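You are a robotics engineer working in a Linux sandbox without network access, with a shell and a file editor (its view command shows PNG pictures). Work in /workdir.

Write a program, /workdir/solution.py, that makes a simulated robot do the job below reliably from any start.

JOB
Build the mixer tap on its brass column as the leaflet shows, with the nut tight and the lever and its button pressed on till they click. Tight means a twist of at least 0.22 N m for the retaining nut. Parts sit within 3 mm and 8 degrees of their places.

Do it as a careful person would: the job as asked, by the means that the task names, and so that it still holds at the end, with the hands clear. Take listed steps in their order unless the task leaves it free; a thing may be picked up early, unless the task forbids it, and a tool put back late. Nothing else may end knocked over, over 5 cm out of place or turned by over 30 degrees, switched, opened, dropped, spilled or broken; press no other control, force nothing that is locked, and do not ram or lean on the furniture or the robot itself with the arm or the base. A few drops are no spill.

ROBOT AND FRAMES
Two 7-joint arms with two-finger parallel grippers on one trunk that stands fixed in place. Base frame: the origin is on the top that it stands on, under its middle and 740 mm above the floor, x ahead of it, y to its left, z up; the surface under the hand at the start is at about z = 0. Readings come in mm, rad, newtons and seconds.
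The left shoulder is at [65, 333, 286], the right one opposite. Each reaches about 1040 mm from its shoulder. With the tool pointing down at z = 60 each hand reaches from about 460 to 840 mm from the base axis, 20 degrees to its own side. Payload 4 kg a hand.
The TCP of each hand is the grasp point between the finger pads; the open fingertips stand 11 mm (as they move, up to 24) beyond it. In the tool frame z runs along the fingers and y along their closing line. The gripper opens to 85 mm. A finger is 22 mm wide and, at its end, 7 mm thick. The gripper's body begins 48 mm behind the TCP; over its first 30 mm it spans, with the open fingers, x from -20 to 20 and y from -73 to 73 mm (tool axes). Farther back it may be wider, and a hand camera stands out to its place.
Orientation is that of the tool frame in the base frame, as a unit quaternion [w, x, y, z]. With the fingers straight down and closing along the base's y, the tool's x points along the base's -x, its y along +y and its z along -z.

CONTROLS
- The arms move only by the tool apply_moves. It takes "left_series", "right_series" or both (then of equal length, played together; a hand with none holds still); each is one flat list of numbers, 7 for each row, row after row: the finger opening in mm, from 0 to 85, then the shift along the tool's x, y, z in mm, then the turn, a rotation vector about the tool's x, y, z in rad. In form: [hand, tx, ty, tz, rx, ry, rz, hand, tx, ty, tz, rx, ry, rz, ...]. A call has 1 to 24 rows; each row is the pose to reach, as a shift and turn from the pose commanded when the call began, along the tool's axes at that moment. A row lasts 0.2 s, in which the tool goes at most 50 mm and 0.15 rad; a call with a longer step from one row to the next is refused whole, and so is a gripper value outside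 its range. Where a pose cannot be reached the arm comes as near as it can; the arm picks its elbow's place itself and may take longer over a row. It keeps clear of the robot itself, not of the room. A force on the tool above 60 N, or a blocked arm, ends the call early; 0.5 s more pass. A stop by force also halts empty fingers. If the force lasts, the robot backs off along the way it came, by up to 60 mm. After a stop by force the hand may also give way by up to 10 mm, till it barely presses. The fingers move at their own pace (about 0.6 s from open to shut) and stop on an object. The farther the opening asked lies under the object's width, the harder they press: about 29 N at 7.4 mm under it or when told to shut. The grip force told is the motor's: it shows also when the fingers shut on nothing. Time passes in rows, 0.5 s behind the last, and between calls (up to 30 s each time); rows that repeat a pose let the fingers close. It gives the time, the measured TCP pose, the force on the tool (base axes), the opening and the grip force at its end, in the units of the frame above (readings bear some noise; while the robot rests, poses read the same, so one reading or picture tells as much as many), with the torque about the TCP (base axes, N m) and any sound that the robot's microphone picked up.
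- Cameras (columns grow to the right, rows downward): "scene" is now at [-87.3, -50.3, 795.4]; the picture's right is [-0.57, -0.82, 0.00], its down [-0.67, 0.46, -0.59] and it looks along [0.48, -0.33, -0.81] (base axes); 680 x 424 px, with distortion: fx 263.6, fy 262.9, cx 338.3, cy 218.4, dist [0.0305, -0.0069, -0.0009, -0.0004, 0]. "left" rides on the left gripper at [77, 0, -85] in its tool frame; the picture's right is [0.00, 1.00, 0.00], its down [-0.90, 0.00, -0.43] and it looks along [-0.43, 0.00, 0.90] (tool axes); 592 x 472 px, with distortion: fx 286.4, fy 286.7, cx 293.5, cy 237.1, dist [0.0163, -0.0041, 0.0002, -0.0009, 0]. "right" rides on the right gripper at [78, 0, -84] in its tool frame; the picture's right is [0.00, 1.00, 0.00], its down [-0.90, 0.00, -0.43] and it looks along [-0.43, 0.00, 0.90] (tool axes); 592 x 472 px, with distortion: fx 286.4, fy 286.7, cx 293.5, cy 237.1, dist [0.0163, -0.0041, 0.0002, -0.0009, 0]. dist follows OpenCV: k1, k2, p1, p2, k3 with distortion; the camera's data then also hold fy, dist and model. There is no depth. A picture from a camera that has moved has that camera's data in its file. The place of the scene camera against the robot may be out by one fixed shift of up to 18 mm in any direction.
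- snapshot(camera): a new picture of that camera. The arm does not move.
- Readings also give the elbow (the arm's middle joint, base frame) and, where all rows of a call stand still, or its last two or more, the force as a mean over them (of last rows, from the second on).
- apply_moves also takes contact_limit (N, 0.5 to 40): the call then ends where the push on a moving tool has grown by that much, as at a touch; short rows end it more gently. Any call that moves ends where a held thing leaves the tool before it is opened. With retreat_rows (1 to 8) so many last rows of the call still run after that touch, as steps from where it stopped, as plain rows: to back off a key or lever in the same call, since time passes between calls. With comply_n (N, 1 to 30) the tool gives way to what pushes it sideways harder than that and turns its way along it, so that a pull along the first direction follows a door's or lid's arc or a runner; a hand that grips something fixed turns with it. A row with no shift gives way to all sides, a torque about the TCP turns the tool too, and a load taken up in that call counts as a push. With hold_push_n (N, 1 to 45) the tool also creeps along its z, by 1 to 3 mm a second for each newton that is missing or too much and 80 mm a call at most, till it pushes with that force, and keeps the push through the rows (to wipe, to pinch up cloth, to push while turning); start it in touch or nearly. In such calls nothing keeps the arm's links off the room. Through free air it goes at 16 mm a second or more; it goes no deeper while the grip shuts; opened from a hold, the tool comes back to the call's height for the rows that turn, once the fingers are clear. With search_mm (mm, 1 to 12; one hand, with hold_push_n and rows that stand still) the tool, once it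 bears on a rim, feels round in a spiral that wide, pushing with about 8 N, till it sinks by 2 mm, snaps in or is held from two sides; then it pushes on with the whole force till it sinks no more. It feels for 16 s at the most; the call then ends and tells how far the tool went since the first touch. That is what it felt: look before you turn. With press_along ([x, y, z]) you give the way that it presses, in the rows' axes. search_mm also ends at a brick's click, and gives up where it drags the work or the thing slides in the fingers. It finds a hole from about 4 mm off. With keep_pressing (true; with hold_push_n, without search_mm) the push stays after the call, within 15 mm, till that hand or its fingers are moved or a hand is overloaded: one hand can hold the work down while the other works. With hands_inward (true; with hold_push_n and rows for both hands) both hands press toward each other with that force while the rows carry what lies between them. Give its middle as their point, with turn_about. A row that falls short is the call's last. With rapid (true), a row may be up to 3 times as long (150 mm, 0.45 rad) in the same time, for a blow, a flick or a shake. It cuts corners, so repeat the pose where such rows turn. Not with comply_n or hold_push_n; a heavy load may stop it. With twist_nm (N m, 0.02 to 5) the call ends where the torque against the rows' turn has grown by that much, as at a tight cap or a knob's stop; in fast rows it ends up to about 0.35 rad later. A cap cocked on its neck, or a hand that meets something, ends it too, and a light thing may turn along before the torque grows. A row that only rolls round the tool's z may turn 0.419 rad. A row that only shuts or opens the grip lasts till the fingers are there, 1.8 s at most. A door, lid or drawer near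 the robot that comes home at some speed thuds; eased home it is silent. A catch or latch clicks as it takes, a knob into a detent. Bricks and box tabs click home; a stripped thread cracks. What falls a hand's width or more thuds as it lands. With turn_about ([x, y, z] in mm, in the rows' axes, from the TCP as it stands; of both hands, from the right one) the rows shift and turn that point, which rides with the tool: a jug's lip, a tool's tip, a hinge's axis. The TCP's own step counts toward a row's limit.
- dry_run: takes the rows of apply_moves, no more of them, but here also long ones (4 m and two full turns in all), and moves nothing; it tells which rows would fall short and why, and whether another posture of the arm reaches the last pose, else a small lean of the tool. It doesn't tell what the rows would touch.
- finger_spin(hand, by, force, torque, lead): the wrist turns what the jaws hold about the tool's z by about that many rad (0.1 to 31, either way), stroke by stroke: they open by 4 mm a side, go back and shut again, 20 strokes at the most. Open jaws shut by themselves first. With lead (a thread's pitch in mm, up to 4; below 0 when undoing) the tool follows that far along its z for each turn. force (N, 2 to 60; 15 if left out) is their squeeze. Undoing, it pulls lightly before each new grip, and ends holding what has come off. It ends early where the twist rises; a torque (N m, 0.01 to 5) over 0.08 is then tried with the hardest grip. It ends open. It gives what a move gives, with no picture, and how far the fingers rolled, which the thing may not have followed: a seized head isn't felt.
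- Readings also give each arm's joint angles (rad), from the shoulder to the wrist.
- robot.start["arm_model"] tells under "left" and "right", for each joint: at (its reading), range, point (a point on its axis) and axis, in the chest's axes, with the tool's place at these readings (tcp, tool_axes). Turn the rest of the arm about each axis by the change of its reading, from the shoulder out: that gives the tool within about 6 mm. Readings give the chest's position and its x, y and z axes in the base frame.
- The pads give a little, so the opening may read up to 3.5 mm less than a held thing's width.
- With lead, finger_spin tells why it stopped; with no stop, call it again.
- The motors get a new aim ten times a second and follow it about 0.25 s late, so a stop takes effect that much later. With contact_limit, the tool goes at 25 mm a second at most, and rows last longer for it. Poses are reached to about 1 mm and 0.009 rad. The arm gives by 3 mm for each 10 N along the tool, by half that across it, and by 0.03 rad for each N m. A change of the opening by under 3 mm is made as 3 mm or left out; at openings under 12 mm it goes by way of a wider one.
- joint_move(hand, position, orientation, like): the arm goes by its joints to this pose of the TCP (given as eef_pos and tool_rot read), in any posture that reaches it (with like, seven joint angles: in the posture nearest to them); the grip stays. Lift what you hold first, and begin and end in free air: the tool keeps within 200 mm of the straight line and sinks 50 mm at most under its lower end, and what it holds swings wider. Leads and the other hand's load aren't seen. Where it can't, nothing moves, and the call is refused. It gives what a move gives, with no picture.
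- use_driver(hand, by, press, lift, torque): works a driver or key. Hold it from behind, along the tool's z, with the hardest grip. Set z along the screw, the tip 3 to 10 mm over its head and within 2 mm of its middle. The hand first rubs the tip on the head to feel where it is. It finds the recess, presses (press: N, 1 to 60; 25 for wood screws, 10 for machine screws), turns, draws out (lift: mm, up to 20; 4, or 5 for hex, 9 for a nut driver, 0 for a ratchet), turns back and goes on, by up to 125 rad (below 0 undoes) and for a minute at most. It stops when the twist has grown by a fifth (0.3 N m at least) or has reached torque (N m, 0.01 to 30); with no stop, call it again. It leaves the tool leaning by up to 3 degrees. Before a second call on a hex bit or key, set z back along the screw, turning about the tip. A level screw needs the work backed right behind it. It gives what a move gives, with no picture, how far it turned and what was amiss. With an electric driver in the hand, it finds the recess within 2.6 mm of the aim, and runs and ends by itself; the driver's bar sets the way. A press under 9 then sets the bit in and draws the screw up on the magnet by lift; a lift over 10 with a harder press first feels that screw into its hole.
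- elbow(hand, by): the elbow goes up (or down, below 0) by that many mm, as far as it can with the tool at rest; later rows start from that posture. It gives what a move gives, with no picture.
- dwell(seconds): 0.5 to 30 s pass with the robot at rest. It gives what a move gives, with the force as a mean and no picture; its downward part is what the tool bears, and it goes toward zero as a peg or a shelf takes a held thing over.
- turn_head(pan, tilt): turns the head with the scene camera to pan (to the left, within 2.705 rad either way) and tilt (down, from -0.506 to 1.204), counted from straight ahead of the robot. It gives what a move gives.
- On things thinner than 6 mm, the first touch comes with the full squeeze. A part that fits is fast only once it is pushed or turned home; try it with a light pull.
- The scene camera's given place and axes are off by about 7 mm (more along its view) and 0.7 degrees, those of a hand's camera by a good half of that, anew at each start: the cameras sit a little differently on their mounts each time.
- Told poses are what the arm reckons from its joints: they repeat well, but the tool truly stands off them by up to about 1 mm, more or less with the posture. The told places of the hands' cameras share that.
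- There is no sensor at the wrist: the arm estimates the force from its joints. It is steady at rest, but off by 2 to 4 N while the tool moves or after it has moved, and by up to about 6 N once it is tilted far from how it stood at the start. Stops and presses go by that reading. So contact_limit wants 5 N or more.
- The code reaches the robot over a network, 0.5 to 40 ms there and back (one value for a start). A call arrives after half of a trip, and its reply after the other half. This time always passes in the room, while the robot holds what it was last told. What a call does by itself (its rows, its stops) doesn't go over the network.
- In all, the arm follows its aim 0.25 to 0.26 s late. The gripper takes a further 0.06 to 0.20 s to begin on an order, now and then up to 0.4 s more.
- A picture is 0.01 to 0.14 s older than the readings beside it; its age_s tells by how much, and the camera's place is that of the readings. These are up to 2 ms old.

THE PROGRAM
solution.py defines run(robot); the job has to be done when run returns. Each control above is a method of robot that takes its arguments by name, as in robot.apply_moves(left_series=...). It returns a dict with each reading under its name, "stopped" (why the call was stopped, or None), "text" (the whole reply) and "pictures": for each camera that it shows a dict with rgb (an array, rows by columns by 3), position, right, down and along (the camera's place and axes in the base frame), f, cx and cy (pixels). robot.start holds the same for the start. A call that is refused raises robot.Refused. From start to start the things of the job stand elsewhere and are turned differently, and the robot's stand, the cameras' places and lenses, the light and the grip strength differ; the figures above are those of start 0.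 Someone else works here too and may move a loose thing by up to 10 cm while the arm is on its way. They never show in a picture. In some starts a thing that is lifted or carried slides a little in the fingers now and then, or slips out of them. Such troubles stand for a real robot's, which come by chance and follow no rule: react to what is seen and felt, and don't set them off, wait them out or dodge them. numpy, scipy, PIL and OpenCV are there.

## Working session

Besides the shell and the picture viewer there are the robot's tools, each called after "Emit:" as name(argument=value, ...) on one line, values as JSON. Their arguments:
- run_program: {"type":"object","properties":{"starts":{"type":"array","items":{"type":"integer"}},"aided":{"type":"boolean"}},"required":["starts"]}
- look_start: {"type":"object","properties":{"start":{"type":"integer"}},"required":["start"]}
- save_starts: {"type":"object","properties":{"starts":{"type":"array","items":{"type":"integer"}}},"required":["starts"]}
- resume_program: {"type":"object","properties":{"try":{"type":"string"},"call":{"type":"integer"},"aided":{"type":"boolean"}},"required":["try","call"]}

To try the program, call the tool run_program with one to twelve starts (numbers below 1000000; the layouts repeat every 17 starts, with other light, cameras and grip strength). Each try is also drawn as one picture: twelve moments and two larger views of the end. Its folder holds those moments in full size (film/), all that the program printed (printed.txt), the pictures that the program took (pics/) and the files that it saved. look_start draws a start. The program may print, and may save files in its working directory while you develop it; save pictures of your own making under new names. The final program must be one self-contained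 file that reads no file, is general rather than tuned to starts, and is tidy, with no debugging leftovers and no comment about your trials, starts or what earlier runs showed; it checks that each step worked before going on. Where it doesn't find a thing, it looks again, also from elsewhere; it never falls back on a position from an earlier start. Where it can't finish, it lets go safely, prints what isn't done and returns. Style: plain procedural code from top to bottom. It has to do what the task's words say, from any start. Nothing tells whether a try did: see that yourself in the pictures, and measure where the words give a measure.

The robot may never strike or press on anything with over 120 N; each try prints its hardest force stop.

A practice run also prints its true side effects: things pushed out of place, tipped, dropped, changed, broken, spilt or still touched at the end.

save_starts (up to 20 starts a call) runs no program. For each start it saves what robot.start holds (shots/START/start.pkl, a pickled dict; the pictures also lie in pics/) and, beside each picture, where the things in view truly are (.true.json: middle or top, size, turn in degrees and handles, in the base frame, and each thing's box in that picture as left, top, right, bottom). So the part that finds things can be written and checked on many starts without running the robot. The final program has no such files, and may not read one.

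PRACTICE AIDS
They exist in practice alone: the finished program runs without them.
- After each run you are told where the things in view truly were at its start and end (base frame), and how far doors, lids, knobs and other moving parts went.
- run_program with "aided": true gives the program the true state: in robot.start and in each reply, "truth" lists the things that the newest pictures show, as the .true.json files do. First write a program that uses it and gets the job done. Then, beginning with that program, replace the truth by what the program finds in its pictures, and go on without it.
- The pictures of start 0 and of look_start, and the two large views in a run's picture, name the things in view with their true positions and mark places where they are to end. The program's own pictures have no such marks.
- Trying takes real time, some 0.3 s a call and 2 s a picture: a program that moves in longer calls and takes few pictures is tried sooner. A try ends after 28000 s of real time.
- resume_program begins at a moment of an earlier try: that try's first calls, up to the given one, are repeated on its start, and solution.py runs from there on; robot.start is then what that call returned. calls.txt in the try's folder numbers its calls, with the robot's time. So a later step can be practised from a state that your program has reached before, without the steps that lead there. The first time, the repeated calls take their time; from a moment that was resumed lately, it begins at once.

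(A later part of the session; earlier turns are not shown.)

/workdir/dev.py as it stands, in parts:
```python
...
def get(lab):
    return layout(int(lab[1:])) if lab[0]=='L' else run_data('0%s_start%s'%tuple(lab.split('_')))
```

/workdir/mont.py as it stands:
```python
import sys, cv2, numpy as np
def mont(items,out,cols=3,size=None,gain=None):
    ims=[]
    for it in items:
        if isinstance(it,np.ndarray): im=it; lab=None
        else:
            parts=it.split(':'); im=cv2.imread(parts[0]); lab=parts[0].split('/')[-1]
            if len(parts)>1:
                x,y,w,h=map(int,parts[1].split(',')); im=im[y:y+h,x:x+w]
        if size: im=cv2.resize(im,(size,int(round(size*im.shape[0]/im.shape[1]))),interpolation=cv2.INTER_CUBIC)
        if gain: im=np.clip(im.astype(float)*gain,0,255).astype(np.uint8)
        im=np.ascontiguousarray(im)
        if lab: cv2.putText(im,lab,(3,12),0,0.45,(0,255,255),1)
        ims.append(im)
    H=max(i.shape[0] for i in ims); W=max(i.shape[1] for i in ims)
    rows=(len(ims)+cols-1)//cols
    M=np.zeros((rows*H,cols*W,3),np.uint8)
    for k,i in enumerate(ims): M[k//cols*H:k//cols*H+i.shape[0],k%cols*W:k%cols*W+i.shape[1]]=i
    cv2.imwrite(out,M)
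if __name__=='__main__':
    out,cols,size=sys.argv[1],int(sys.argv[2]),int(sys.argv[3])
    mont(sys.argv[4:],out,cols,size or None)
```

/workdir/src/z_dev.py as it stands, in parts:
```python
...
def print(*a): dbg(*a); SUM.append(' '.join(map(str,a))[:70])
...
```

```bash
cd /workdir; cat src/j_grasp.py src/g_parts.py;  cat runs/040_start1019/log.txt | cut -c1-220 | tail -70
```

```text
# ---------------------------------------------------------------- choosing a grip

HOVER = 75.0                    # how far from its grip the hand stops to look again


def grips(name):
    """Tool poses in the part's frame that hold it well, each with a cost."""
    width, low = PARTS[name]["grip"]
    found = []
    if name == "spout":
        along = unit(TUBE[1] - TUBE[0])
        for far, roll, lean, yaw in product((20, 35, 50, 65), np.arange(-1.2, 1.21, 0.2), (-0.2, 0, 0.2, 0.4, 0.6), (np.pi, 0)):
            axes = turn(along * roll) @ turn([0, -lean, 0]) @ down(yaw)
            position = TUBE[0] + along * far - axes[:, 2] * (fingertip(width) - 13)
            up, _, ahead = (np.array([-27, 0, 42]) - position - axes @ CAMERA_PLACE) @ axes @ turn([0, -CAMERA_TILT, 0])
            found.append((abs(far - 25) / 25 + 6 * (yaw == 0) + 2 * (up > 0.8 * ahead), (position, axes)))
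        return found
    yaws = {"cartridge": np.arange(4) * np.pi / 2,
            "lever": np.add.outer([0, np.pi], np.arange(-0.5, 0.6, 0.25)).ravel()}.get(name, np.arange(24) * np.pi / 12)
    for yaw, lean in product(yaws, np.arange(-0.8, 0.81, 0.1)):
        axes, aside = down(yaw, lean), np.clip(15 * lean, -6, 6)
        tips = UP * (low + (11 - abs(aside)) * abs(np.sin(lean))) - axes[:, 0] * aside
        found.append((abs(np.sin(yaw)) * (name == "lever"), (tips - axes[:, 2] * fingertip(width), axes)))
    return found


def approach_opening(name, width):
    return width + (16.0 if name == "spout" else 12.0)


def way_cost(hand, way, balls, with_tap):
    """What it costs for the tool to come along these poses, from the last to the first: in strain, tilt and nearness."""
    cost = strain(hand, *way[0]) + 0.5 * min(strain(hand, *way[-1]), 20) + 4 * np.arccos(np.clip(-way[0][1][2, 2], -1, 1))
    if not np.isfinite(cost) or (balls_at(balls, way[:1])[0, :, 2] - balls[:, 3]).min() < 0:
        return np.inf
    room = clearance(balls, way, with_tap)
    return cost + max(14 - room, 0) / 3 if room > 1 else np.inf


def can_follow(hand, way):
    angles = [posture(hand, *tool) for tool in (way[0], way[-1])]
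    return all(each is not None and abs(each[6]) < 2.9 for each in angles)


def way_to(tool):
    """The poses by which the hand comes to a grip, from the last to the first."""
    way = [backed(tool, distance) for distance in (0, 20, 45, HOVER)]
    return way + [raised(way[-1], height) for height in (30, 70)]


def crowding(gap, balls, way):
    """What it costs to come so near to other loose things."""
    room = gap(balls_at(balls, way), balls[:, 3]).min(axis=0)
    return np.clip(8 - room, 0, 20).sum() / 25 + np.clip(8 - room.min(), 0, 12) / 3


def ways_in(name, lying, candidates, balls, pitch):
    """Cost, hand, grip and way for each of these grips that a hand can come to, the cheapest first."""
    gap = clutter(state["views"], lying[0], part_balls(name, lying), pitch)
    options = []
    for hand, (cost, grip) in product(state["column"], candidates):
        way = way_to(compose(lying, grip))
        cost += way_cost(hand, way, balls, True)
        if np.isfinite(cost):
            cost += crowding(gap, balls, way) + max(8 - clearance(part_balls(name, inverse(grip)), way[1:]), 0)
            cost += 5 * (1 - in_the_open(way[3][0] + way[3][1] @ CAMERA_PLACE, landmarks(name, lying)).mean())
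            cost += sum(6 for other, tool in state["bad grips"] if other == hand and alike(tool, way[0]))
            options.append((cost, hand, grip, way))
    return sorted(options, key=lambda option: option[0])


def choose_grip(name, lying, goals, rise):
    """The cheapest hand, grip and goal, or None. The part is to come down to one of its goals from rise over it."""
    balls = hand_balls(approach_opening(name, PARTS[name]["grip"][0]))
    best = (np.inf, None)
    for cost, hand, grip, way in ways_in(name, lying, grips(name), balls, 3):
        if cost > best[0]:
            break
        ways = [([raised(compose(goal, grip), part * rise) for part in (0, 0.3, 1)], goal) for goal in goals[hand]]
        ends = [(cost + way_cost(hand, end, balls, False), end, goal) for end, goal in ways]
        for total, end, goal in sorted(ends, key=lambda each: each[0])[:3]:
            if total < best[0] and can_follow(hand, way) and can_follow(hand, end):
                best = (total, (hand, grip, goal))
    state['dbg_cost'] = best[0] #DBG
    return best[1]


def alike(one, other):
    return np.linalg.norm(one[0] - other[0]) < 12 and np.linalg.norm(rotvec(one[1].T @ other[1])) < 0.45


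def seats(name, height):
    """For each hand, the poses that the part may have on the column."""
    yaws = [0] if name in KEYED else np.arange(16) * np.pi / 8
    return {hand: [(column + height * UP, turn(yaw * UP) @ state["front"]) for yaw in yaws]
            for hand, column in state["column"].items()}


def spout_gap(balls):
    """How far these balls lie, seen from above, from the line that the tube of the mounted spout takes."""
    x, y, _ = ((balls[:, :3] - state["plate"]) @ state["front"]).T
    return (np.hypot(x - np.clip(x, 40, 161), y) - balls[:, 3]).min()


def bench_room():
    """Points on the handy part of the bench, and how far round each of them it is bare."""
    points = ground((150, 480), (state["plate"][1] - 480, state["plate"][1] + 480), 10, 4)
    bare_bench = seen_empty(state["views"], points) & (gaps(points + 70 * UP) > 30) & (gaps(points) > 5)
    return points, 10 * cv2.distanceTransform(np.pad(bare_bench, 1).astype(np.uint8), cv2.DIST_L2, 5)[1:-1, 1:-1]


def free_places(name):
    """For each hand, poses in which the part can stand on a bare piece of the bench, handy for the next grip."""
    points, room = bench_room()
    # A spout that is let go half rolled over falls upright.
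    tilts = [turn([0, SPOUT_TIP, 0]) @ turn([roll, 0, 0]) for roll in (-0.5, 0, 0.5)] if name == "spout" else [np.eye(3)]
    places = {hand: [] for hand in state["column"]}
    for hand, yaw in product(places, np.arange(12) * np.pi / 6):
        options = []
        for place in points[::3, ::3][room[::3, ::3] > 35] * [1, 1, 0]:
            balls = part_balls(name, (place, turn(yaw * UP)))
            cells = np.clip(np.round((balls[:, :2] - points[0, 0, :2]) / 10).astype(int), 0, np.array(room.shape) - 1)
            spare = (room[cells[:, 0], cells[:, 1]] - balls[:, 3]).min()
            toward = shoulder(hand) - place
            awry = abs(wrap(yaw - bearing(toward))) * (name in KEYED)
            if spare > 12 and awry < 2.1 and (name == "spout" or spout_gap(balls) > 55):
                options.append((abs(np.hypot(*toward[:2]) - 340) / 40 + max(50 - spare, 0) / 10, place))
        if options:
            _, place = min(options, key=lambda option: option[0])
            places[hand] += [(place + UP * 26 * np.hypot(*tilt[2, :2]), turn(yaw * UP) @ tilt) for tilt in tilts]
    return places


# ---------------------------------------------------------------- the parts
# A part's frame has its origin under the middle of its round body, z up its axis and x toward its tube, lug or handle.
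# tint: the ranges of its redness, blueness and perhaps brightness; face: inner radius, outer radius and height of its top face;
# grip: its width between the fingers, and how high over its underside the fingertips stay.

GREY, BRASS, RED = ((0.1, 0.38), (-0.17, 0.3), (-0.75, 9)), ((0.11, 0.48), (-3, -0.06)), ((0.62, 3), (-1, 0.6))
BLUE, TEAL = ((-3, 0.15), (0.38, 2)), ((-3, -0.13), (0.03, 0.6))
PARTS = {
    "foot ring": dict(tint=GREY, face=(22.7, 28, 11), radius=28.5, height=12, grip=(57, 1.5)),
    "glide ring": dict(tint=GREY, face=(22.5, 28, 7.5), radius=28, height=8, grip=(56, 1.5)),
    "spout": dict(tint=GREY, face=(22.7, 27.3, 42), radius=26.5, height=42, grip=(21, None)),
    "cartridge": dict(tint=BLUE, face=(0, 20, 22), radius=17.5, height=70, grip=(9, 49)),
    "nut": dict(tint=BRASS, face=(0, 25, 26), radius=25.5, height=30, grip=(51, 8)),
    "limiter ring": dict(tint=RED, face=(12, 16.5, 8), radius=16.5, height=9, grip=(33, 1.5)),
    "dome": dict(tint=GREY, face=(18.4, 26, 42), radius=29, height=43, grip=(58, 12)),
    "lever": dict(tint=GREY, face=(0, 20, 28), radius=21, height=28, grip=(42, 6)),
    "button": dict(tint=TEAL, face=(0, 9, 13), radius=9, height=15, grip=(18, 5)),
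}
KEYED = ("spout", "cartridge", "lever")
LIGHTER, DARKER, GREYER, BLUER = (1, 0.5, 1, 2), (-1, -0.5, -1, -2), (0, 0, 0, 1), (0, 0, 0, 0, 1)
TUBE = np.array([[40, 0, 25.0], [140, 0, 63.0]])
SPOUT_TIP = 0.23                # how far the spout tips forward when it stands on the bench
HANDLE = np.array([[30, 0, 23.5], [88, 0, 32.5]])


def outline_of(name, eye, keyed=True):
    """The edges of a part that can be seen from a place in its own frame."""
    if name == "foot ring":
        rows = [circle(22.7, 10.9, DARKER), circle(27.7, 11.3, LIGHTER)]
    elif name == "glide ring":
        rows = [circle(22.5, 7.2, DARKER), circle(28.3, 7.6, LIGHTER)]
    elif name == "spout":
        rows = [flanks(eye, *TUBE, 9, GREYER, 20)]
        if eye[2] > 42 + 0.5 * np.hypot(*eye[:2]):
            rows += [circle(22.5, 42, np.negative(GREYER)), circle(26.7, 42, GREYER)]
        else:
            rows += [drum(eye, 26, 0, 42, GREYER), flanks(eye, (161, 0, 31), (161, 0, 54), 10, GREYER, 8)]
    elif name == "cartridge":
        stem = [(4.3, -4.3, 69.6), (4.3, 4.3, 69.6), (-4.3, 4.3, 69.6), (-4.3, -4.3, 69.6)]
        lug = [(18, -3, 30), (21.4, -3, 30), (21.4, 3, 30), (18, 3, 30)]
        body, neck = drum(eye, 17.5, 0, 35.5, BLUER), drum(eye, 11.6, 35.5, 46.5, np.negative(BLUER))
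        rows = [body[~behind(body[:, :3], eye, 13, 35, 47) & ~behind(body[:, :3], eye, 7, 35, 70)],
                neck[behind(neck[:, :3], 2 * neck[:, :3].mean(axis=0) - eye, 17, 0, 35.5) & ~behind(neck[:, :3], eye, 7, 35, 70)]]
        if keyed:
            lug = np.vstack([stroke(lug[i], lug[i + 1], LIGHTER, 5)[1:-1] for i in range(3)])
            rows += [lug[~behind(lug[:, :3], eye, 17, 0, 35)]] + [stroke(stem[i - 1], stem[i], LIGHTER, 5)[1:-1] for i in range(4)]
    elif name == "nut":
        rows = [circle(12.4, 29.4, (-1, -0.7, 0)), circle(25.5, 29.5, (1, 0.3, -0.3))]
    elif name == "limiter ring":
        rows = [circle(11.9, 7.8, (-1, 0.3, 0)), circle(16.9, 8, (1, -0.3, -0.2))]
    elif name == "dome":
        rows = [circle(18.4, 43, DARKER), circle(27.4, 38.9, LIGHTER)]
    elif name == "lever":
        rows = [circle(5.8, 28, DARKER, count=24), circle(20.5, 27.3, (1, 0, 1), count=36),
                stroke(HANDLE[0] - [0, 9.1, 0], HANDLE[1] - [0, 8.3, 0], (0.4, 0.2, 0.4, 2), 16),
                stroke(HANDLE[1] + [0, 8.3, 0], HANDLE[0] + [0, 9.1, 0], (0.4, 0.2, 0.4, 2), 16)]
    else:
        head, stub = drum(eye, 8.8, 5, 13.5, (-1, 0, 1)), drum(eye, 5, 0, 5, (-1, 0, 1))
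        rows = [head[~behind(2 * head[:, :3] - eye, eye, 4.8, 0, 4.9)], stub[~behind(2 * stub[:, :3] - eye, eye, 9, 4.8, 13.7)]]
    return np.vstack(rows)


@lru_cache(3)
def likeness(view, tint):
    """Per pixel, from 0 to 1: how well its colour matches a tint."""
    light, red, blue = colours(view).transpose(2, 0, 1)
    inside = [np.minimum(value - low, high - value) / blur + 0.5
              for value, (low, high), blur in zip((red, blue - 0.2 * light, light), tint, (0.08, 0.12, 0.3))]
    return np.clip(inside, 0, 1).prod(axis=0)


def spot(view, tint, face, x_range, y_range):
    """Scores (up to 1) and places of the round faces of this colour and size that the view shows."""
    inner, outer, height = face
    points = ground(x_range, y_range, 2.0, height)
    seen = in_sight(view, points)
    flat = sample(likeness(view, tint), project(view, points)) * seen
    x, y = np.meshgrid(*[np.arange(-40, 41, 2.0)] * 2, indexing="ij")
    radius, sector = np.hypot(x, y), np.floor(np.arctan2(y, x) / np.pi * 2 + 0.5) % 4

    def mean(image, mask):
        return cv2.filter2D(image, -1, (mask / mask.sum()).astype(np.float32), borderType=cv2.BORDER_CONSTANT)

    band = (radius >= inner) & (radius <= outer)
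    arcs = np.array([mean(flat, band & (sector == k)) for k in range(4)])
    beside = mean(flat, (radius > outer + 4) & (radius < outer + 11))
    if inner:
        beside = np.maximum(beside, mean(flat, radius < inner - 3))
    score = (arcs.mean(axis=0) + arcs.min(axis=0)) / 2 - beside
    score *= mean(seen.astype(np.float32), radius < outer + 6) > 0.9
    return [(float(score[index]), points[index] * [1, 1, 0]) for index in peaks(score, 8, 0.15)[:8]]
 plan right True 1.2 tilt 0.0 [-0. -0. 28.]
 hover [0.3 0.1 0. ] 0.8
 shut 51.1
 lowered True 0.8
 spin None 12.008 5 -2.3 
 spin the twist at the wrist rose to the torque asked for 6.842 4 -4.3 
 spin the twist at the wrist rose to the torque asked for 0.244 2 -4.3 
== limiter ring call 287 t 556.0 q3 0.737
 inspect limiter ring [108. 225.   0.] ['0.94 [109. 224.]']
 plan right True 3.1 tilt 0.0 [-0.  0. 25.]
right hand would fall short: row 16, 17, 18, 19, 20, 21, 22, 23, 24 (row 16: the arm would meet the other arm; short by 3.0 mm and 0.087 rad; another posture of the arm reaches the last pose)
joint move right [109. 224. 100.]
right hand would fall short: row 3, 4, 5, 6, 7, 8 (row 3: the arm would meet the other arm; short by 22.0 mm and 0.0 rad; another posture of the arm reaches the last pose)
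Trying again, since the right arm cannot come down at [109. 224. 100.].
 inspect limiter ring [109. 224.   0.] ['0.99 [109. 225.]']
 plan right True 3.1 tilt 0.0 [-0.  0. 25.]
right hand would fall short: row 16, 17, 18, 19, 20, 21, 22, 23, 24 (row 16: the arm would meet the other arm; short by 8.0 mm and 0.157 rad; another posture of the arm reaches the last pose)
joint move right [109. 225. 100.]
right hand would fall short: row 3, 4, 5, 6, 7, 8 (row 3: the arm would meet the other arm; short by 23.0 mm and 0.0 rad; another posture of the arm reaches the last pose)
Trying again, since the right arm cannot come down at [109. 225. 100.].
 inspect limiter ring [109. 225.   0.] ['0.97 [109. 224.]']
 plan right True 3.1 tilt 0.0 [-0.  0. 25.]
right hand would fall short: row 16, 17, 18, 19, 20, 21, 22, 23, 24 (row 16: the arm would meet the other arm; short by 8.0 mm and 0.157 rad; another posture of the arm reaches the last pose)
joint move right [109. 224. 100.]
right hand would fall short: row 3, 4, 5, 6, 7, 8 (row 3: the arm would meet the other arm; short by 23.0 mm and 0.0 rad; another posture of the arm reaches the last pose)
Trying again, since the right arm cannot come down at [109. 224. 100.].
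 inspect limiter ring [109. 224.   0.] ['0.98 [109. 225.]']
 plan right True 3.1 tilt 0.0 [-0.  0. 25.]
right hand would fall short: row 15, 16, 17, 18, 19, 20, 21, 22, 23, 24 (row 15: the arm would meet the other arm; short by 3.0 mm and 0.07 rad; another posture of the arm reaches the last pose)
joint move right [109. 225. 100.]
right hand would fall short: row 3, 4, 5, 6, 7, 8 (row 3: the arm would meet the other arm; short by 23.0 mm and 0.0 rad; another posture of the arm reaches the last pose)
Trying again, since the right arm cannot come down at [109. 225. 100.].
 inspect limiter ring [109. 225.   0.] ['0.97 [109. 225.]']
 plan right True 3.1 tilt 0.0 [-0.  0. 25.]
right hand would fall short: row 16, 17, 18, 19, 20, 21, 22, 23, 24 (row 16: the arm would meet the other arm; short by 8.0 mm and 0.157 rad; another posture of the arm reaches the last pose)
joint move right [109. 225. 100.]
right hand would fall short: row 3, 4, 5, 6, 7, 8 (row 3: the arm would meet the other arm; short by 23.0 mm and 0.0 rad; another posture of the arm reaches the last pose)
Trying again, since the right arm cannot come down at [109. 225. 100.].
 inspect limiter ring [109. 225.   0.] ['0.97 [109. 225.]']
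 plan right True 3.1 tilt 0.0 [-0.  0. 25.]
right hand would fall short: row 16, 17, 18, 19, 20, 21, 22, 23, 24 (row 16: the arm would meet the other arm; short by 8.0 mm and 0.157 rad; another posture of the arm reaches the last pose)
joint move right [109. 225. 100.]
right hand would fall short: row 3, 4, 5, 6, 7, 8 (row 3: the arm would meet the other arm; short by 23.0 mm and 0.0 rad; another posture of the arm reaches the last pose)
Trying again, since the right arm cannot come down at [109. 225. 100.].
 inspect limiter ring [109. 225.   0.] ['0.98 [109. 225.]']
 plan right True 3.1 tilt 0.0 [-0.  0. 25.]
right hand would fall short: row 16, 17, 18, 19, 20, 21, 22, 23, 24 (row 16: the arm would meet the other arm; short by 8.0 mm and 0.157 rad; another posture of the arm reaches the last pose)
joint move right [109. 225. 100.]
right hand would fall short: row 3, 4, 5, 6, 7, 8 (row 3: the arm would meet the other arm; short by 23.0 mm and 0.0 rad; another posture of the arm reaches the last pose)
Trying again, since the right arm cannot come down at [109. 225. 100.].
 inspect limiter ring [109. 225.   0.] ['0.98 [109. 225.]']
 plan right True 3.2 tilt 0.0 [-0.  0. 25.]
right hand would fall short: row 15, 16, 17, 18, 19, 20, 21, 22, 23, 24 (row 15: the arm would meet the other arm; short by 2.0 mm and 0.052 rad; another posture of the arm reaches the last pose)
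joint move right [109. 225. 100.]
right hand would fall short: row 3, 4, 5, 6, 7, 8 (row 3: the arm would meet the other arm; short by 23.0 mm and 0.0 rad; another posture of the arm reaches the last pose)
Trying again, since the right arm cannot come down at [109. 225. 100.].
 inspect limiter ring [109. 225.   0.] ['0.95 [108. 225.]']
 plan right True 3.1 tilt 0.0 [-0.  0. 25.]
right hand would fall short: row 15, 16, 17, 18, 19, 20, 21, 22, 23, 24 (row 15: the arm would meet the other arm; short by 2.0 mm and 0.052 rad; another posture of the arm reaches the last pose)
joint move right [108. 225. 100.]
right hand would fall short: row 3, 4, 5, 6, 7, 8 (row 3: the arm would meet the other arm; short by 23.0 mm and 0.0 rad; another posture of the arm reaches the last pose)
Trying again, since the right arm cannot come down at [108. 225. 100.].
 inspect limiter ring [108. 225.   0.] ['1.00 [109. 224.]']
 plan right True 3.1 tilt 0.0 [-0.  0. 25.]
right hand would fall short: row 15, 16, 17, 18, 19, 20, 21, 22, 23, 24 (row 15: the arm would meet the other arm; short by 2.0 mm and 0.052 rad; another posture of the arm reaches the last pose)
joint move right [109. 224. 100.]
right hand would fall short: row 3, 4, 5, 6, 7, 8 (row 3: the arm would meet the other arm; short by 23.0 mm and 0.0 rad; another posture of the arm reaches the last pose)
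Giving up, since the right arm cannot come down at [109. 224. 100.].
Not done: limiter ring, dome, lever, button.
calls 373 pics 64 q3 0.691 t 702.5 real 735 cpu 68 MB 248
```

```bash
cd /workdir; cat > t_x.py <<'E'
import sys
from dev import *
d=get(sys.argv[1]); a,b=int(sys.argv[2]),int(sys.argv[3])
for t in d['trace']:
    if a<=t['call']<=b:
        h=sys.argv[4] if len(sys.argv)>4 else 'right'
        p,w,f,tq,g=t[h]
        print(t['call'],t['name'],round(t['t'],1),np.round(p[0],1),'w',w,'F',np.round(f,1),'g',g,str(t['stopped'])[:60],t['heard'],t['held'])
E
export OMP_NUM_THREADS=1; python t_x.py 40_1006 684 700; python t_x.py 40_1006 494 502;  python t_x.py 40_1006 184 192; ls runs/040_start1006 runs/040_start1006/film; cat runs/040_start1006/printed.txt | tail -30
```

```text
684 apply_moves 1241.3 [ 192.2 -629.3   31.8] w 70.5 F [ 0.5  0.9 -1.6] g 0.0 None None None
685 apply_moves 1242.2 [ 192.4 -629.7   30.6] w 70.5 F [-0.3 -0.4 -2.2] g 0.0 None None None
686 apply_moves 1243.1 [ 191.9 -628.4   30.4] w 70.5 F [ 1.2 -0.4 -1.3] g 0.0 None None None
687 apply_moves 1244.6 [ 191.9 -628.5   30.5] w 59.1 F [ 0.9  0.1 -1. ] g 23.7 None None None
688 apply_moves 1246.7 [ 191.3 -627.8  105.8] w 43.5 F [-0.2  0.1 -1.6] g 2.3 stopped in row 6 (right hand): the held thing left the tool; None ('right', 'dome')
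689 apply_moves 1247.2 [ 191.2 -627.9  108.1] w 0.0 F [-0.9  0.5 -1.9] g 19.7 stopped in row 1 (right hand): the held thing left the tool; None None
690 apply_moves 1248.7 [ 190.8 -628.   197.8] w 0.0 F [-0.4  0.2 -1.9] g 19.7 None None None
692 apply_moves 1249.8 [ 190.7 -627.9  197.5] w 0.0 F [-0.3  0.3 -1.8] g 19.1 None None None
694 apply_moves 1254.2 [ 390.8 -329.8  330.6] w 85.3 F [-1.9  0.4  0.3] g 0.1 None None None
695 joint_move 1259.0 [ 389.8 -329.8  330.4] w 85.3 F [-2.   0.7 -3.3] g 0.0 None None None
494 apply_moves 838.3 [ 243.5 -669.6   28.3] w 63.2 F [-1.   0.4 -2. ] g 0.1 None None None
495 apply_moves 839.2 [ 242.  -669.8   28.4] w 63.2 F [-0.7  0.7 -1.8] g 0.0 None None None
496 apply_moves 840.1 [ 243.3 -668.9   28.4] w 63.2 F [-1.2  0.  -0.8] g 0.1 None None None
497 apply_moves 841.4 [ 243.3 -669.    28.4] w 50.5 F [-1.4  0.2 -0.5] g 24.4 None None None
498 apply_moves 842.9 [ 243.1 -668.9   90.6] w 0.0 F [-0.9  1.5 -1.7] g 17.5 stopped in row 6 (right hand): the held thing left the tool; None ('right', 'nut')
499 apply_moves 844.6 [ 243.2 -668.7  198.5] w 0.0 F [-2.3  1.3 -2.3] g 17.5 None None None
501 apply_moves 851.9 [ 131.5 -744.   320. ] w 85.3 F [ 0.5 -0.5 -0.5] g 0.1 None None None
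184 apply_moves 287.3 [ 431.  -262.1   36. ] w 37.3 F [ 0.   0.4 -0.4] g 0.1 None None None
185 apply_moves 288.2 [ 431.7 -260.7   36.1] w 37.3 F [-1.9  2.6 -2. ] g 0.1 None None None
186 apply_moves 289.1 [ 431.3 -261.    36.1] w 37.3 F [-1.9  0.6 -1.7] g 0.1 None None None
187 apply_moves 290.6 [ 430.8 -261.5   36.2] w 21.3 F [-0.8  1.8 -0.6] g 23.8 None None None
188 apply_moves 292.2 [ 432.3 -261.2  111.6] w 0.0 F [-1.4 -0.6 -1.4] g 17.4 stopped in row 6 (right hand): the held thing left the tool; None ('right', 'spout')
189 apply_moves 293.4 [ 432.4 -260.9  144.2] w 0.0 F [0.4 1.3 0.3] g 17.9 None None None
191 apply_moves 300.9 [ 130.  -744.2  318.8] w 84.8 F [ 0.7  2.5 -1.9] g 0.0 None None None
192 apply_moves 301.6 [ 130.5 -743.8  318.9] w 84.8 F [ 0.8  2.5 -1.7] g 0.0 None None None
runs/040_start1006:
calls.txt
data.pkl
film
film.png
log.txt
pics
printed.txt
solution.py

runs/040_start1006/film:
00_0s.png
01_38s.png
02_89s.png
03_132s.png
04_189s.png
05_274s.png
06_430s.png
07_599s.png
08_740s.png
09_872s.png
10_1086s.png
11_1259s.png
Trying again, since the right arm was stopped on its way: stopped in r | Trying again, since the right arm was stopped on its way: stopped in r | Giving up, since the right arm was stopped on its way: stopped in row  | Not done: dome, lever, button.
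```

```bash
cd /workdir; for s in 1012 1014 1016 1018; do echo "#### $s"; grep -nE -B3 -A12 "STOP|Trying" runs/040_start$s/log.txt | grep -v "it sank" | cut -c1-150 | head -80; done
```

```text
#### 1012
5- plan right True 0.8 tilt 0.0 [ 0.  0. 21.]
6- hover [ 0.3 -2.   0. ] 0.55
7- footness [-2.7 -0.6 -1.1 -1.4] -5.1
8:Trying again, since that ring is not the foot ring.
9- inspect foot ring [ 375. -823.    0.] ['0.57 [ 376. -825.]']
10- plan right True 0.9 tilt 0.0 [ 0.  0. 21.]
11- hover [-0.2 -0.8  0. ] 0.76
12- footness [-0.2 -1.9 -1.1 -0.1] -3.4
13:Trying again, since that ring is not the foot ring.
14- inspect foot ring [ 212. -261.    0.] ['0.76 [ 212. -261.]']
15- plan right True 3.3 tilt 0.4 [ 1.  1. 24.]
16- hover [ 0.9  0.2 -0. ] 0.92
17- footness [0.2 1.6 3.6 3.4] 5.8
18- shut 58.0
19- lowered False 0.3
20-== glide ring call 109 t 168.8 q3 0.728
21- inspect glide ring [ 222. -538.    0.] ['0.99 [ 222. -538.]']
22- plan right True 1.8 tilt 0.0 [-0.  0. 21.]
23- hover [-0.1  0.2  0. ] 1.0
24- footness [-1.  -1.4 -1.  -1.4] -4.7
25- shut 55.9
26:  STOP 122 apply_moves stopped in row 6 (right hand): the held thing left the tool; the commanded pose is now the measured one
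27-  HEARD 122 thud
28:Trying again, since the right arm was stopped on its way: stopped in row 6 (right hand): the held thing left the tool; the commanded pose is now th
29- study glide ring [ 278. -544.    4.] 39
30- standing glide ring [ 278. -545.   -0.] 0.84
31- plan right True 1.9 tilt 0.0 [ 0.  0. 21.]
32- hover [-0.7 -0.4  0. ] 0.91
33- footness [-3.4 -0.9 -1.4 -1.8] -6.1
34- shut 55.9
35- lowered False 0.1
36-== spout call 190 t 297.0 q3 1.506
37- room [(0.43, 'dome', array([ 292., -509.,   -0.]))]
38- inspect dome [ 292. -509.   -0.] []
39- room [(0.43, 'dome', array([ 292., -509.,   -0.]))]
40- inspect dome [ 292. -509.   -0.] []
#### 1014
7- plan left True 1.3 tilt 0.1 [ 0.  0. 22.]
8- hover [3.2 0.6 0. ] 0.58
9- footness [-4.1 -2.6 -2.1 -2.1] -8.0
10:Trying again, since that ring is not the foot ring.
11- inspect foot ring [ 40. 202.   0.] ['0.79 [ 40. 202.]']
12- plan right True 4.7 tilt 0.1 [ 0. -0. 22.]
13- hover [ 0.5 -0.2  0. ] 0.93
14- footness [1.4 1.5 3.5 5.3] 6.9
15- shut 58.0
16- lowered False -0.6
17-== glide ring call 146 t 234.7 q3 0.464
18- inspect glide ring [106.   5.   0.] ['1.00 [106.   5.]']
19- plan left True 2.4 tilt 0.1 [ 0.  0. 22.]
20- hover [1.3 0.9 0. ] 1.0
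21- footness [-3.7 -2.3 -2.2 -1.8] -7.8
22- shut 56.0
--
57- plan right True 2.4 tilt 0.0 [-0.  0. 28.]
58- hover [-0.7 -0.1  0. ] 0.97
59- shut 50.4
60:  STOP 332 apply_moves stopped in row 6 (right hand): the held thing left the tool; the commanded pose is now the measured one
61:Trying again, since the right arm was stopped on its way: stopped in row 6 (right hand): the held thing left the tool; the commanded pose is now th
62- study nut [ 389. -264.   15.] 71
63- standing nut [ 389. -264.    0.] 0.99
64- plan right True 0.9 tilt 0.0 [-0.  0. 28.]
65- hover [ 0. -0.  0.] 0.99
66- shut 51.2
67- lowered True 0.9
68- spin None 12.008 5 -3.4 
69- spin the twist at the wrist rose to the torque asked for 6.493 4 -4.9 
70- spin the twist at the wrist rose to the torque asked for 0.0 2 -5.0 
71-== limiter ring call 419 t 838.9 q3 1.48
72- study limiter ring [167. 423.   5.] 77
73- standing limiter ring [167. 424.   0.] 0.92
--
88- plan right True 1.3 tilt 0.0 [-0.  0. 28.]
89- hover [-0.5  0.4  0. ] 0.85
90- shut 42.0
91:  STOP 505 apply_moves stopped in row 6 (right hand): the held thing left the tool; the commanded pose is now the measured one
92:Trying again, since the right arm was stopped on its way: stopped in row 6 (right hand): the held thing left the tool; the commanded pose is now th
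93- study lever [ 395. -153.   19.] 103
94- standing lever [ 377. -186.    0.] 0.82
95- plan right True 1.3 tilt 0.0 [-0.  0. 28.]
96- hover [-0.6  0.   0. ] 0.9
97- shut 42.0
98:  STOP 572 apply_moves stopped in row 1 (right hand): the held thing left the tool; the commanded pose is now the measured one
99:Trying again, since the right arm was stopped on its way: stopped in row 1 (right hand): the held thing left the tool; the commanded pose is now th
100- study lever [ 393. -154.   19.] 117
101- standing lever [ 388. -192.    0.] 0.85
102- plan right True 1.3 tilt 0.0 [ 0. -0. 28.]
103- hover [ 0. -1.  0.] 0.91
104- shut 42.0
105- lowered True 11.3
108- felt 0.1
109- touch 0.0 0
110-  HEARD 651 snap
111- pressed -1.1 1
112-== button call 652 t 1265.3 q3 1.115
113- study button [ 308. -195.    7.] 123
114- standing button [ 309. -195.    0.] 0.88
115- plan right True 0.7 tilt 0.0 [-0. -0. 29.]
116- hover [ 0.  -0.1 -0. ] 0.98
117- shut 18.0
118- lowered True 0.0
#### 1016
6- plan right True 0.5 tilt 0.0 [-0.  0. 21.]
7- hover [ 1.1 -0.4  0. ] 0.44
8- footness [-0.1 -3.1 -2.4 -3. ] -6.1
9:Trying again, since that ring is not the foot ring.
10- inspect foot ring [ 266. -489.    0.] ['0.70 [ 239. -397.]', '0.30 [ 266. -487.]']
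11- inspect foot ring [ 239. -397.    0.] ['0.79 [ 239. -397.]', '0.42 [ 265. -486.]']
12- plan right True 7.2 tilt 0.6 [-2. -6. 24.]
13- hover [ 0.1 -0.   0. ] 0.9
14- footness [ 2.3 -1.8  4.3  3.4] 4.2
15- shut 57.3
16- lowered False -0.4
17-== glide ring call 104 t 154.1 q3 0.881
18- inspect glide ring [282.  29.   0.] ['0.95 [281.  30.]']
19- plan right True 1.6 tilt 0.0 [-0. -0. 21.]
20- hover [0.7 0.2 0. ] 0.79
21- footness [-1.4 -2.5 -2.5 -3.4] -7.4
--
46- hover [ 0.1 -0.   0. ] 0.55
47- footness [ 0.1 -3.  -2.2 -4.8] -5.9
48- shut 0.0
49:Trying again, since the fingers did not close on the glide ring as they should.
50- inspect glide ring [270. -76.   0.] ['0.75 [257. -23.]']
51- inspect glide ring [257. -23.  -0.] ['0.92 [257. -22.]']
52- plan right True 0.1 tilt 0.0 [-0. -0. 21.]
53- hover [ 0.1 -0.3  0. ] 0.49
54- footness [ 0.6 -3.1 -2.5 -4.8] -5.4
55- shut 56.8
56- lowered True 1.0
57-== cartridge call 261 t 420.5 q3 0.798
58- inspect cartridge [ 312. -304.   -0.] ['0.43 [ 311. -303.]']
59- plan right True 1.6 tilt 0.1 [ 0.  1. 74.]
60- hover [-0.9  1.6 -0. ] 0.65
61- shut 9.1
--
87- hover [0.5 0.5 0. ] 0.77
88- shut 41.6
89- lowered True 10.7
92- felt -0.8
93- touch 0.3 0
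94-  HEARD 381 snap
95- pressed -1.2 1
96-== button call 382 t 719.2 q3 0.67
97- inspect button [ 275. -584.   -0.] ['0.99 [ 275. -585.]']
98- plan right True 0.0 tilt 0.0 [-0.  0. 29.]
99- hover [-0.5  0.5 -0. ] 0.88
100- shut 17.6
101- lowered True 0.4
102-  HEARD 407 snap
#### 1018
6- plan right True 3.1 tilt 0.3 [ 1.  1. 23.]
7- hover [ 2.7  1.7 -0. ] 0.66
8- footness [-2.8 -0.8 -0.7 -1.9] -5.4
9:Trying again, since that ring is not the foot ring.
10- inspect foot ring [ 225. -593.    0.] ['0.73 [ 223. -592.]']
11- plan right True 0.2 tilt 0.0 [ 0.  0. 21.]
12- hover [-0.6 -2.   0. ] 0.69
13- footness [-2.1 -1.3 -0.4 -0.9] -4.5
14:Trying again, since that ring is not the foot ring.
15- inspect foot ring [ 214. -434.    0.] ['0.67 [ 214. -435.]']
16- plan right True 3.6 tilt 0.3 [ 0. -1. 23.]
17- hover [0.3 0.8 0. ] 0.81
18- footness [1.9 3.  4.7 4.4] 7.9
19- shut 0.0
20:Trying again, since the fingers did not close on the foot ring as they should.
21- inspect foot ring [ 214. -435.    0.] []
22-untwist right [ 1.1  0.1  1.2  1.8 -0.1  1.4  0.1]
23- inspect foot ring [ 214. -434.    0.] ['0.78 [ 206. -525.]']
24- inspect foot ring [ 206. -525.    0.] ['0.67 [ 206. -525.]']
25- plan right True 1.0 tilt 0.1 [ 0. -0. 22.]
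26- hover [ 0.3 -0.1  0. ] 0.8
27- footness [0.9 2.9 4.5 3.4] 6.9
28- shut 57.6
29- lowered False -0.1
30-== glide ring call 127 t 206.0 q3 1.431
31- inspect glide ring [ 140. -174.    0.] ['0.97 [ 139. -175.]']
32- plan right True 3.3 tilt 0.3 [ 1.  1. 23.]
```

```bash
cd /workdir; cat show.py; cat src/j_fallen.py; export OMP_NUM_THREADS=1; python show.py 40_1006 4 480 76 77 78 79 80 81 82 83
```

```text
exec(open('dev.py').read())
# usage: show.py run cols size [substring ...]
d=load(glob.glob(f'runs/{sys.argv[1]}*/data.pkl')[0]); ims=[]
for i,v in enumerate(d['log']):
    if len(sys.argv)>4 and not any((s.isdigit() and int(s)==i) or (not s.isdigit() and s in v['tag']) for s in sys.argv[4:]): continue
    im=bgr(v); cv2.putText(im,f"{i} {v['tag']}",(5,22),0,0.8,(0,255,255),2); ims.append(im)
mont(ims,'v/a.png',int(sys.argv[2]),int(sys.argv[3]))


# ---------------------------------------------------------------- making out a part that may lie anyhow
# Here a part is a few round bodies, each with its tint, the two ends of its axis, and its outer and inner radius.

def sleeve(tint, low, high, outer, inner=-9):
    return tint, low * UP, high * UP, outer, inner


BODIES = {
    "foot ring": [sleeve(GREY, 0, 12, 28, 22.7)],
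    "glide ring": [sleeve(GREY, 0, 8, 28.2, 22.5)],
    "spout": [sleeve(GREY, 0, 42, 26.5, 22.7), (GREY, np.array([27, 0, 20.0]), np.array([162, 0, 71.0]), 9, -9),
              (GREY, np.array([161, 0, 30.0]), np.array([161, 0, 70.0]), 10, -9)],
    "cartridge": [sleeve(BLUE, 0, 35.5, 17.5), sleeve(GREY, 35.5, 46.5, 11.6), sleeve(GREY, 46.5, 70, 5)],
    "nut": [sleeve(BRASS, 0, 27, 25.5, 22), sleeve(BRASS, 27, 30, 25.5, 12.4)],
    "limiter ring": [sleeve(RED, 0, 9, 16.7, 12)],
    "dome": [sleeve(GREY, 0, 37, 29, 26.5), sleeve(GREY, 37, 43, 24.5, 18.4)],
    "lever": [sleeve(GREY, 0, 28, 21)] + [(GREY, np.array([18, y, 21.7]), np.array([94, y, 33.4]), 4.3, -9) for y in (-4.5, 4.5)],
    "button": [sleeve(TEAL, 0, 5, 5), sleeve(TEAL, 5, 14, 9)],
}
RINGS = ("foot ring", "glide ring", "limiter ring")                             # these are alike from both sides


def extent(name):
    """The middle of a part in its own frame, and how far the part reaches from there."""
    balls = part_balls(name, (np.zeros(3), np.eye(3)))
    middle = ((balls[:, :3] + balls[:, 3:]).max(axis=0) + (balls[:, :3] - balls[:, 3:]).min(axis=0)) / 2
    return middle, (np.linalg.norm(balls[:, :3] - middle, axis=1) + balls[:, 3]).max()


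def sag(name, axes):
    """How far a part's lowest point lies under its origin, for one set of axes or many."""
    up = axes[..., 2, :]
    return np.max([outer * np.sqrt(np.maximum(1 - (up @ unit(end - start)) ** 2, 0)) - up @ point
                   for _, start, end, outer, _ in BODIES[name] for point in (start, end)], axis=0)


def covered(body, positions, axes, eye, rays, grown):
    """For each pose of a part and each ray from the eye: whether the ray meets this body, grown by so much."""
    _, start, end, outer, inner = body
    along, away = np.float32(axes @ unit(end - start)), np.float32(eye - positions - axes @ start)
    height = np.sum(away * along, axis=1, keepdims=True)
    away -= height * along
    climb, toward, distance = along @ rays.T + 1e-7, away @ rays.T, np.sum(away ** 2, axis=1, keepdims=True)
    flat = np.maximum(1 - climb ** 2, 1e-6)
    ends = (-grown - height) / climb, (float(np.linalg.norm(end - start)) + grown - height) / climb
    nearest = np.clip(-toward / flat, np.minimum(*ends), np.maximum(*ends))
    least, *others = (distance + far * (2 * toward + far * flat) for far in (nearest, *ends))
    return (least < (outer + grown) ** 2) & (np.maximum(*others) > max(inner - grown, 0) ** 2)


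def agreement(name, views, positions, axes, middle, span):
    """For each pose, up to 1: how well the part's colours fill its silhouette in the views, and end with it."""
    scores = []
    for view in views:
        eye, across = camera_pose(view)
        across = np.cross(unit(middle - eye), across[:, 0])
        across = np.array([unit(across), unit(np.cross(middle - eye, across))])
        points = middle + np.array(list(product(np.linspace(-span, span, 36), repeat=2))) @ across
        points = points[in_sight(view, points) & in_the_open(eye, points)]
        if len(points) < 300:
            continue
        rays, pixels = np.float32((points - eye) / np.linalg.norm(points - eye, axis=1, keepdims=True)), project(view, points)
        tints = [tinted(view, body[0], pixels) for body in BODIES[name]]
        inside, near = ([covered(body, positions, axes, eye, rays, grown) for body in BODIES[name]] for grown in (0, span / 9))
        within = np.any(inside, axis=0)
        means = [np.sum(np.max([hit * tint for hit, tint in zip(hits, tints)], axis=0) * zone, axis=1) / (zone.sum(axis=1) + 8)
                 for hits, zone in ((inside, within), (near, np.any(near, axis=0) & ~within))]
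        scores.append(means[0] - means[1])
    return np.mean(scores, axis=0) if scores else np.zeros(len(positions))


@lru_cache(12)
def tint_layers(view, tint):
    """Per pixel: its likeness to a tint, and how far its hue is from the bench's."""
    hue = shades(view)[..., :3] / shades(view)[..., :3].mean(axis=2, keepdims=True)
    return np.dstack([likeness(view, tint), np.linalg.norm(hue - 1, axis=2)]).astype(np.float32)


def tinted(view, tint, pixels):
    """From 0 to 1: how much of each pixel a thing of this tint fills."""
    like, strength = sample(tint_layers(view, tint), pixels).T
    usual = np.percentile(strength[like > 0.7], 65) if (like > 0.7).any() else 1.0
    return like * np.clip(2 * strength / usual - 0.5, 0, 1)


def best_pose(name, views, place, starts, spread=1.0):
    """Score, position and axes of the pose that agrees best with the views, bred from poses near a place with these axes."""
    dice = np.random.default_rng(1)
    own_middle, reach = extent(name)
    axes = np.repeat(starts, -(-600 // len(starts)), axis=0)
    middles = place * [1, 1, 0] + dice.normal(0, (6 + reach / 4) * spread, (len(axes), 3)) * [1, 1, 0]
    lifts = np.maximum(dice.normal(-10, 15, len(axes)), 0) * spread
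    for step in np.geomspace(spread, 0.06, 11):
        positions = middles - axes @ own_middle
        positions[:, 2] = sag(name, axes) + lifts
        middle = np.median(positions + axes @ own_middle, axis=0)
        scores = agreement(name, views, positions, axes, middle, reach + 6 + 18 * step)
        scores -= 0.003 * lifts
        order = np.argsort(-scores)
        best = scores[order[0]], positions[order[0]], axes[order[0]]
        parents = np.repeat(order[:15], 10)
        sway = dice.normal(0, step, (len(parents), 6)) * (np.arange(len(parents)) % 10 > 0)[:, None]
        middles, lifts = middles[parents] + 5 * sway[:, :3], np.maximum(lifts[parents] + 4 * sway[:, 2], 0)
        axes = turn(sway[:, 3:] * min(7 / reach, 0.3)) @ axes[parents]
    return best


def tilt_of(axes):
    return float(np.arccos(np.clip(axes[2, 2], -1, 1)))


def resting(name, middle, yaw, tilt):
    """The pose of a part that lies on the bench with its middle over this place, tipped toward yaw."""
    axes = turn(yaw * UP) @ turn([0, tilt, 0])
    return (middle - axes @ extent(name)[0]) * [1, 1, 0] + sag(name, axes) * UP, axes


def button_pose(views, place):
    """Score and pose of the button. It is too small for its silhouette to tell, so edges are fitted to each way it can rest."""
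    fits = []
    for tilt, count in ((0, 1), (0.93, 12), (np.pi / 2, 12), (np.pi, 1)):
        for yaw in np.arange(count) * np.pi / 6:
            def placed(numbers, _):
                return (*resting("button", place + numbers * [1, 1, 0], yaw + numbers[2], tilt), None)

            numbers, met = fit(views, lambda eye: outline_of("button", eye), placed, np.zeros(3), (4, 2), [30, 30, 0.3])
            fits.append((met + 0.05 * (tilt == 0), placed(numbers, None)[:2]))
    dbg(' button', [(round(s, 2), round(tilt_of(f[1]), 1)) for s, f in sorted(fits, key=lambda each: -each[0])[:14:2]]) #DBG
    return max(fits, key=lambda each: each[0])


def top_shows(name, views, frame):
    """How well the views that face its top bear out this pose of a part; middling if none does."""
    facing = [view for view in views if unit(camera_pose(view)[0] - frame[0]) @ frame[1][:, 2] > 0.35]
    return measure(name, facing, *frame, [2, 2, 2, 0.01, 0.01, 0.1], (4, 2))[2] if facing else 0.55


def fallen_pose(name, views, place, expected):
    """Score and pose of a part that may lie anyhow near a place, perhaps with the expected axes."""
    tilts = [[(0, 0, 0)], [(np.pi / 2, 0, 0), (-np.pi / 2, 0, 0)], [(np.pi, 0, 0)]]
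    found = [best_pose(name, views, place, [turn(yaw * UP) @ turn(tilt) for yaw in np.arange(36) * np.pi / 18 for tilt in group])
             for group in tilts]
    dbg(' poses', [(round(float(s), 2), round(tilt_of(a), 1)) for s, p, a in found]) #DBG
    score, position, axes = max(found, key=lambda each: each[0])
    middle, tilt = position + axes @ extent(name)[0], round(tilt_of(axes) / np.pi * 2) * np.pi / 2
    if name == "button" and score > 0.4:
        return button_pose(views, middle)
    on_bench = position[2] - sag(name, axes) < 8 and abs(tilt - tilt_of(axes)) < (0.2 if name in RINGS else 0.5)
    lying = resting(name, middle, bearing(axes[:, 2]), tilt) if on_bench and name not in ("lever", "spout") else (position, axes)
    if name in ("nut", "dome"):
        ends = [lying, compose(lying, (PARTS[name]["height"] * UP, turn([0, np.pi, 0])))]
        lying = max(ends, key=lambda end: top_shows(name, views, end) + 0.2 * end[1][:2, 2] @ expected[:2, 2])
    return score, lying


def standing_pose(name, views, place):
    """The pose of the part if it stands near this place as it did at first, or None."""
    for _, position, axes in sightings(name, views[0], *[(middle - 170, middle + 170) for middle in place[:2]]):
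        if np.hypot(*(position + axes @ extent(name)[0] - place)[:2]) < extent(name)[1] + 15:
            position, axes, met = measure(name, views, position, axes, lying_freedom(name))
            dbg(' standing', name, np.round(position), round(met, 2)) #DBG
            if met > {"spout": 0.3, "button": 0.72}.get(name, 0.54):
                return position, axes
    return None


def tint_map(views, tint, points):
    """How much of a tint the views show round each point of a map; views from straight above count most."""
    total, weights = np.zeros(points.shape[:2]), np.full(points.shape[:2], 0.01)
    for view in views:
        eye, seen = camera_pose(view)[0], in_sight(view, points)
        weight = in_the_open(eye, points[seen]) * (eye[2] / np.linalg.norm(eye - points[seen], axis=1)) ** 8
        total[seen] += weight * sample(likeness(view, tint), project(view, points[seen]))
        weights[seen] += weight
    return cv2.GaussianBlur(total / weights, (0, 0), 2)


def blots(name):
    """Leads to a part that may have fallen: its colour where the first pictures showed none, or showed the part itself."""
    points = ground(*bench_area(), 4, 10)
    points[gaps(points) < 0] += PLATE_TOP * UP
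    before, now = (tint_map(views, PARTS[name]["tint"], points) for views in (state["first views"], state["views"]))
    before = cv2.dilate(before, np.ones((5, 5), np.uint8))
    for score, home, _ in leads(name, state["first views"]):
        before[np.linalg.norm(points - home, axis=2) < 60 * (score > 0.4)] = 0
    fresh = np.maximum(now - before, 0) * (gaps(points * [1, 1, 0] + 75 * UP) > 15) * (points[..., 0] > -40)
    fresh = cv2.GaussianBlur(fresh.astype(np.float32), (0, 0), extent(name)[1] / 12)
    return [(0.25 + 0.2 * fresh[index], points[index] * [1, 1, 0] - extent(name)[0] * [1, 1, 0], np.eye(3))
            for index in peaks(fresh, 10, 0.06)]Traceback (most recent call last):
  File "/workdir/show.py", line 3, in <module>
    d=load(glob.glob(f'runs/{sys.argv[1]}*/data.pkl')[0]); ims=[]
           ~~~~~~~~~~~~~~~~~~~~~~~~~~~~~~~~~~~~~~~~~~^^^
IndexError: list index out of range
```

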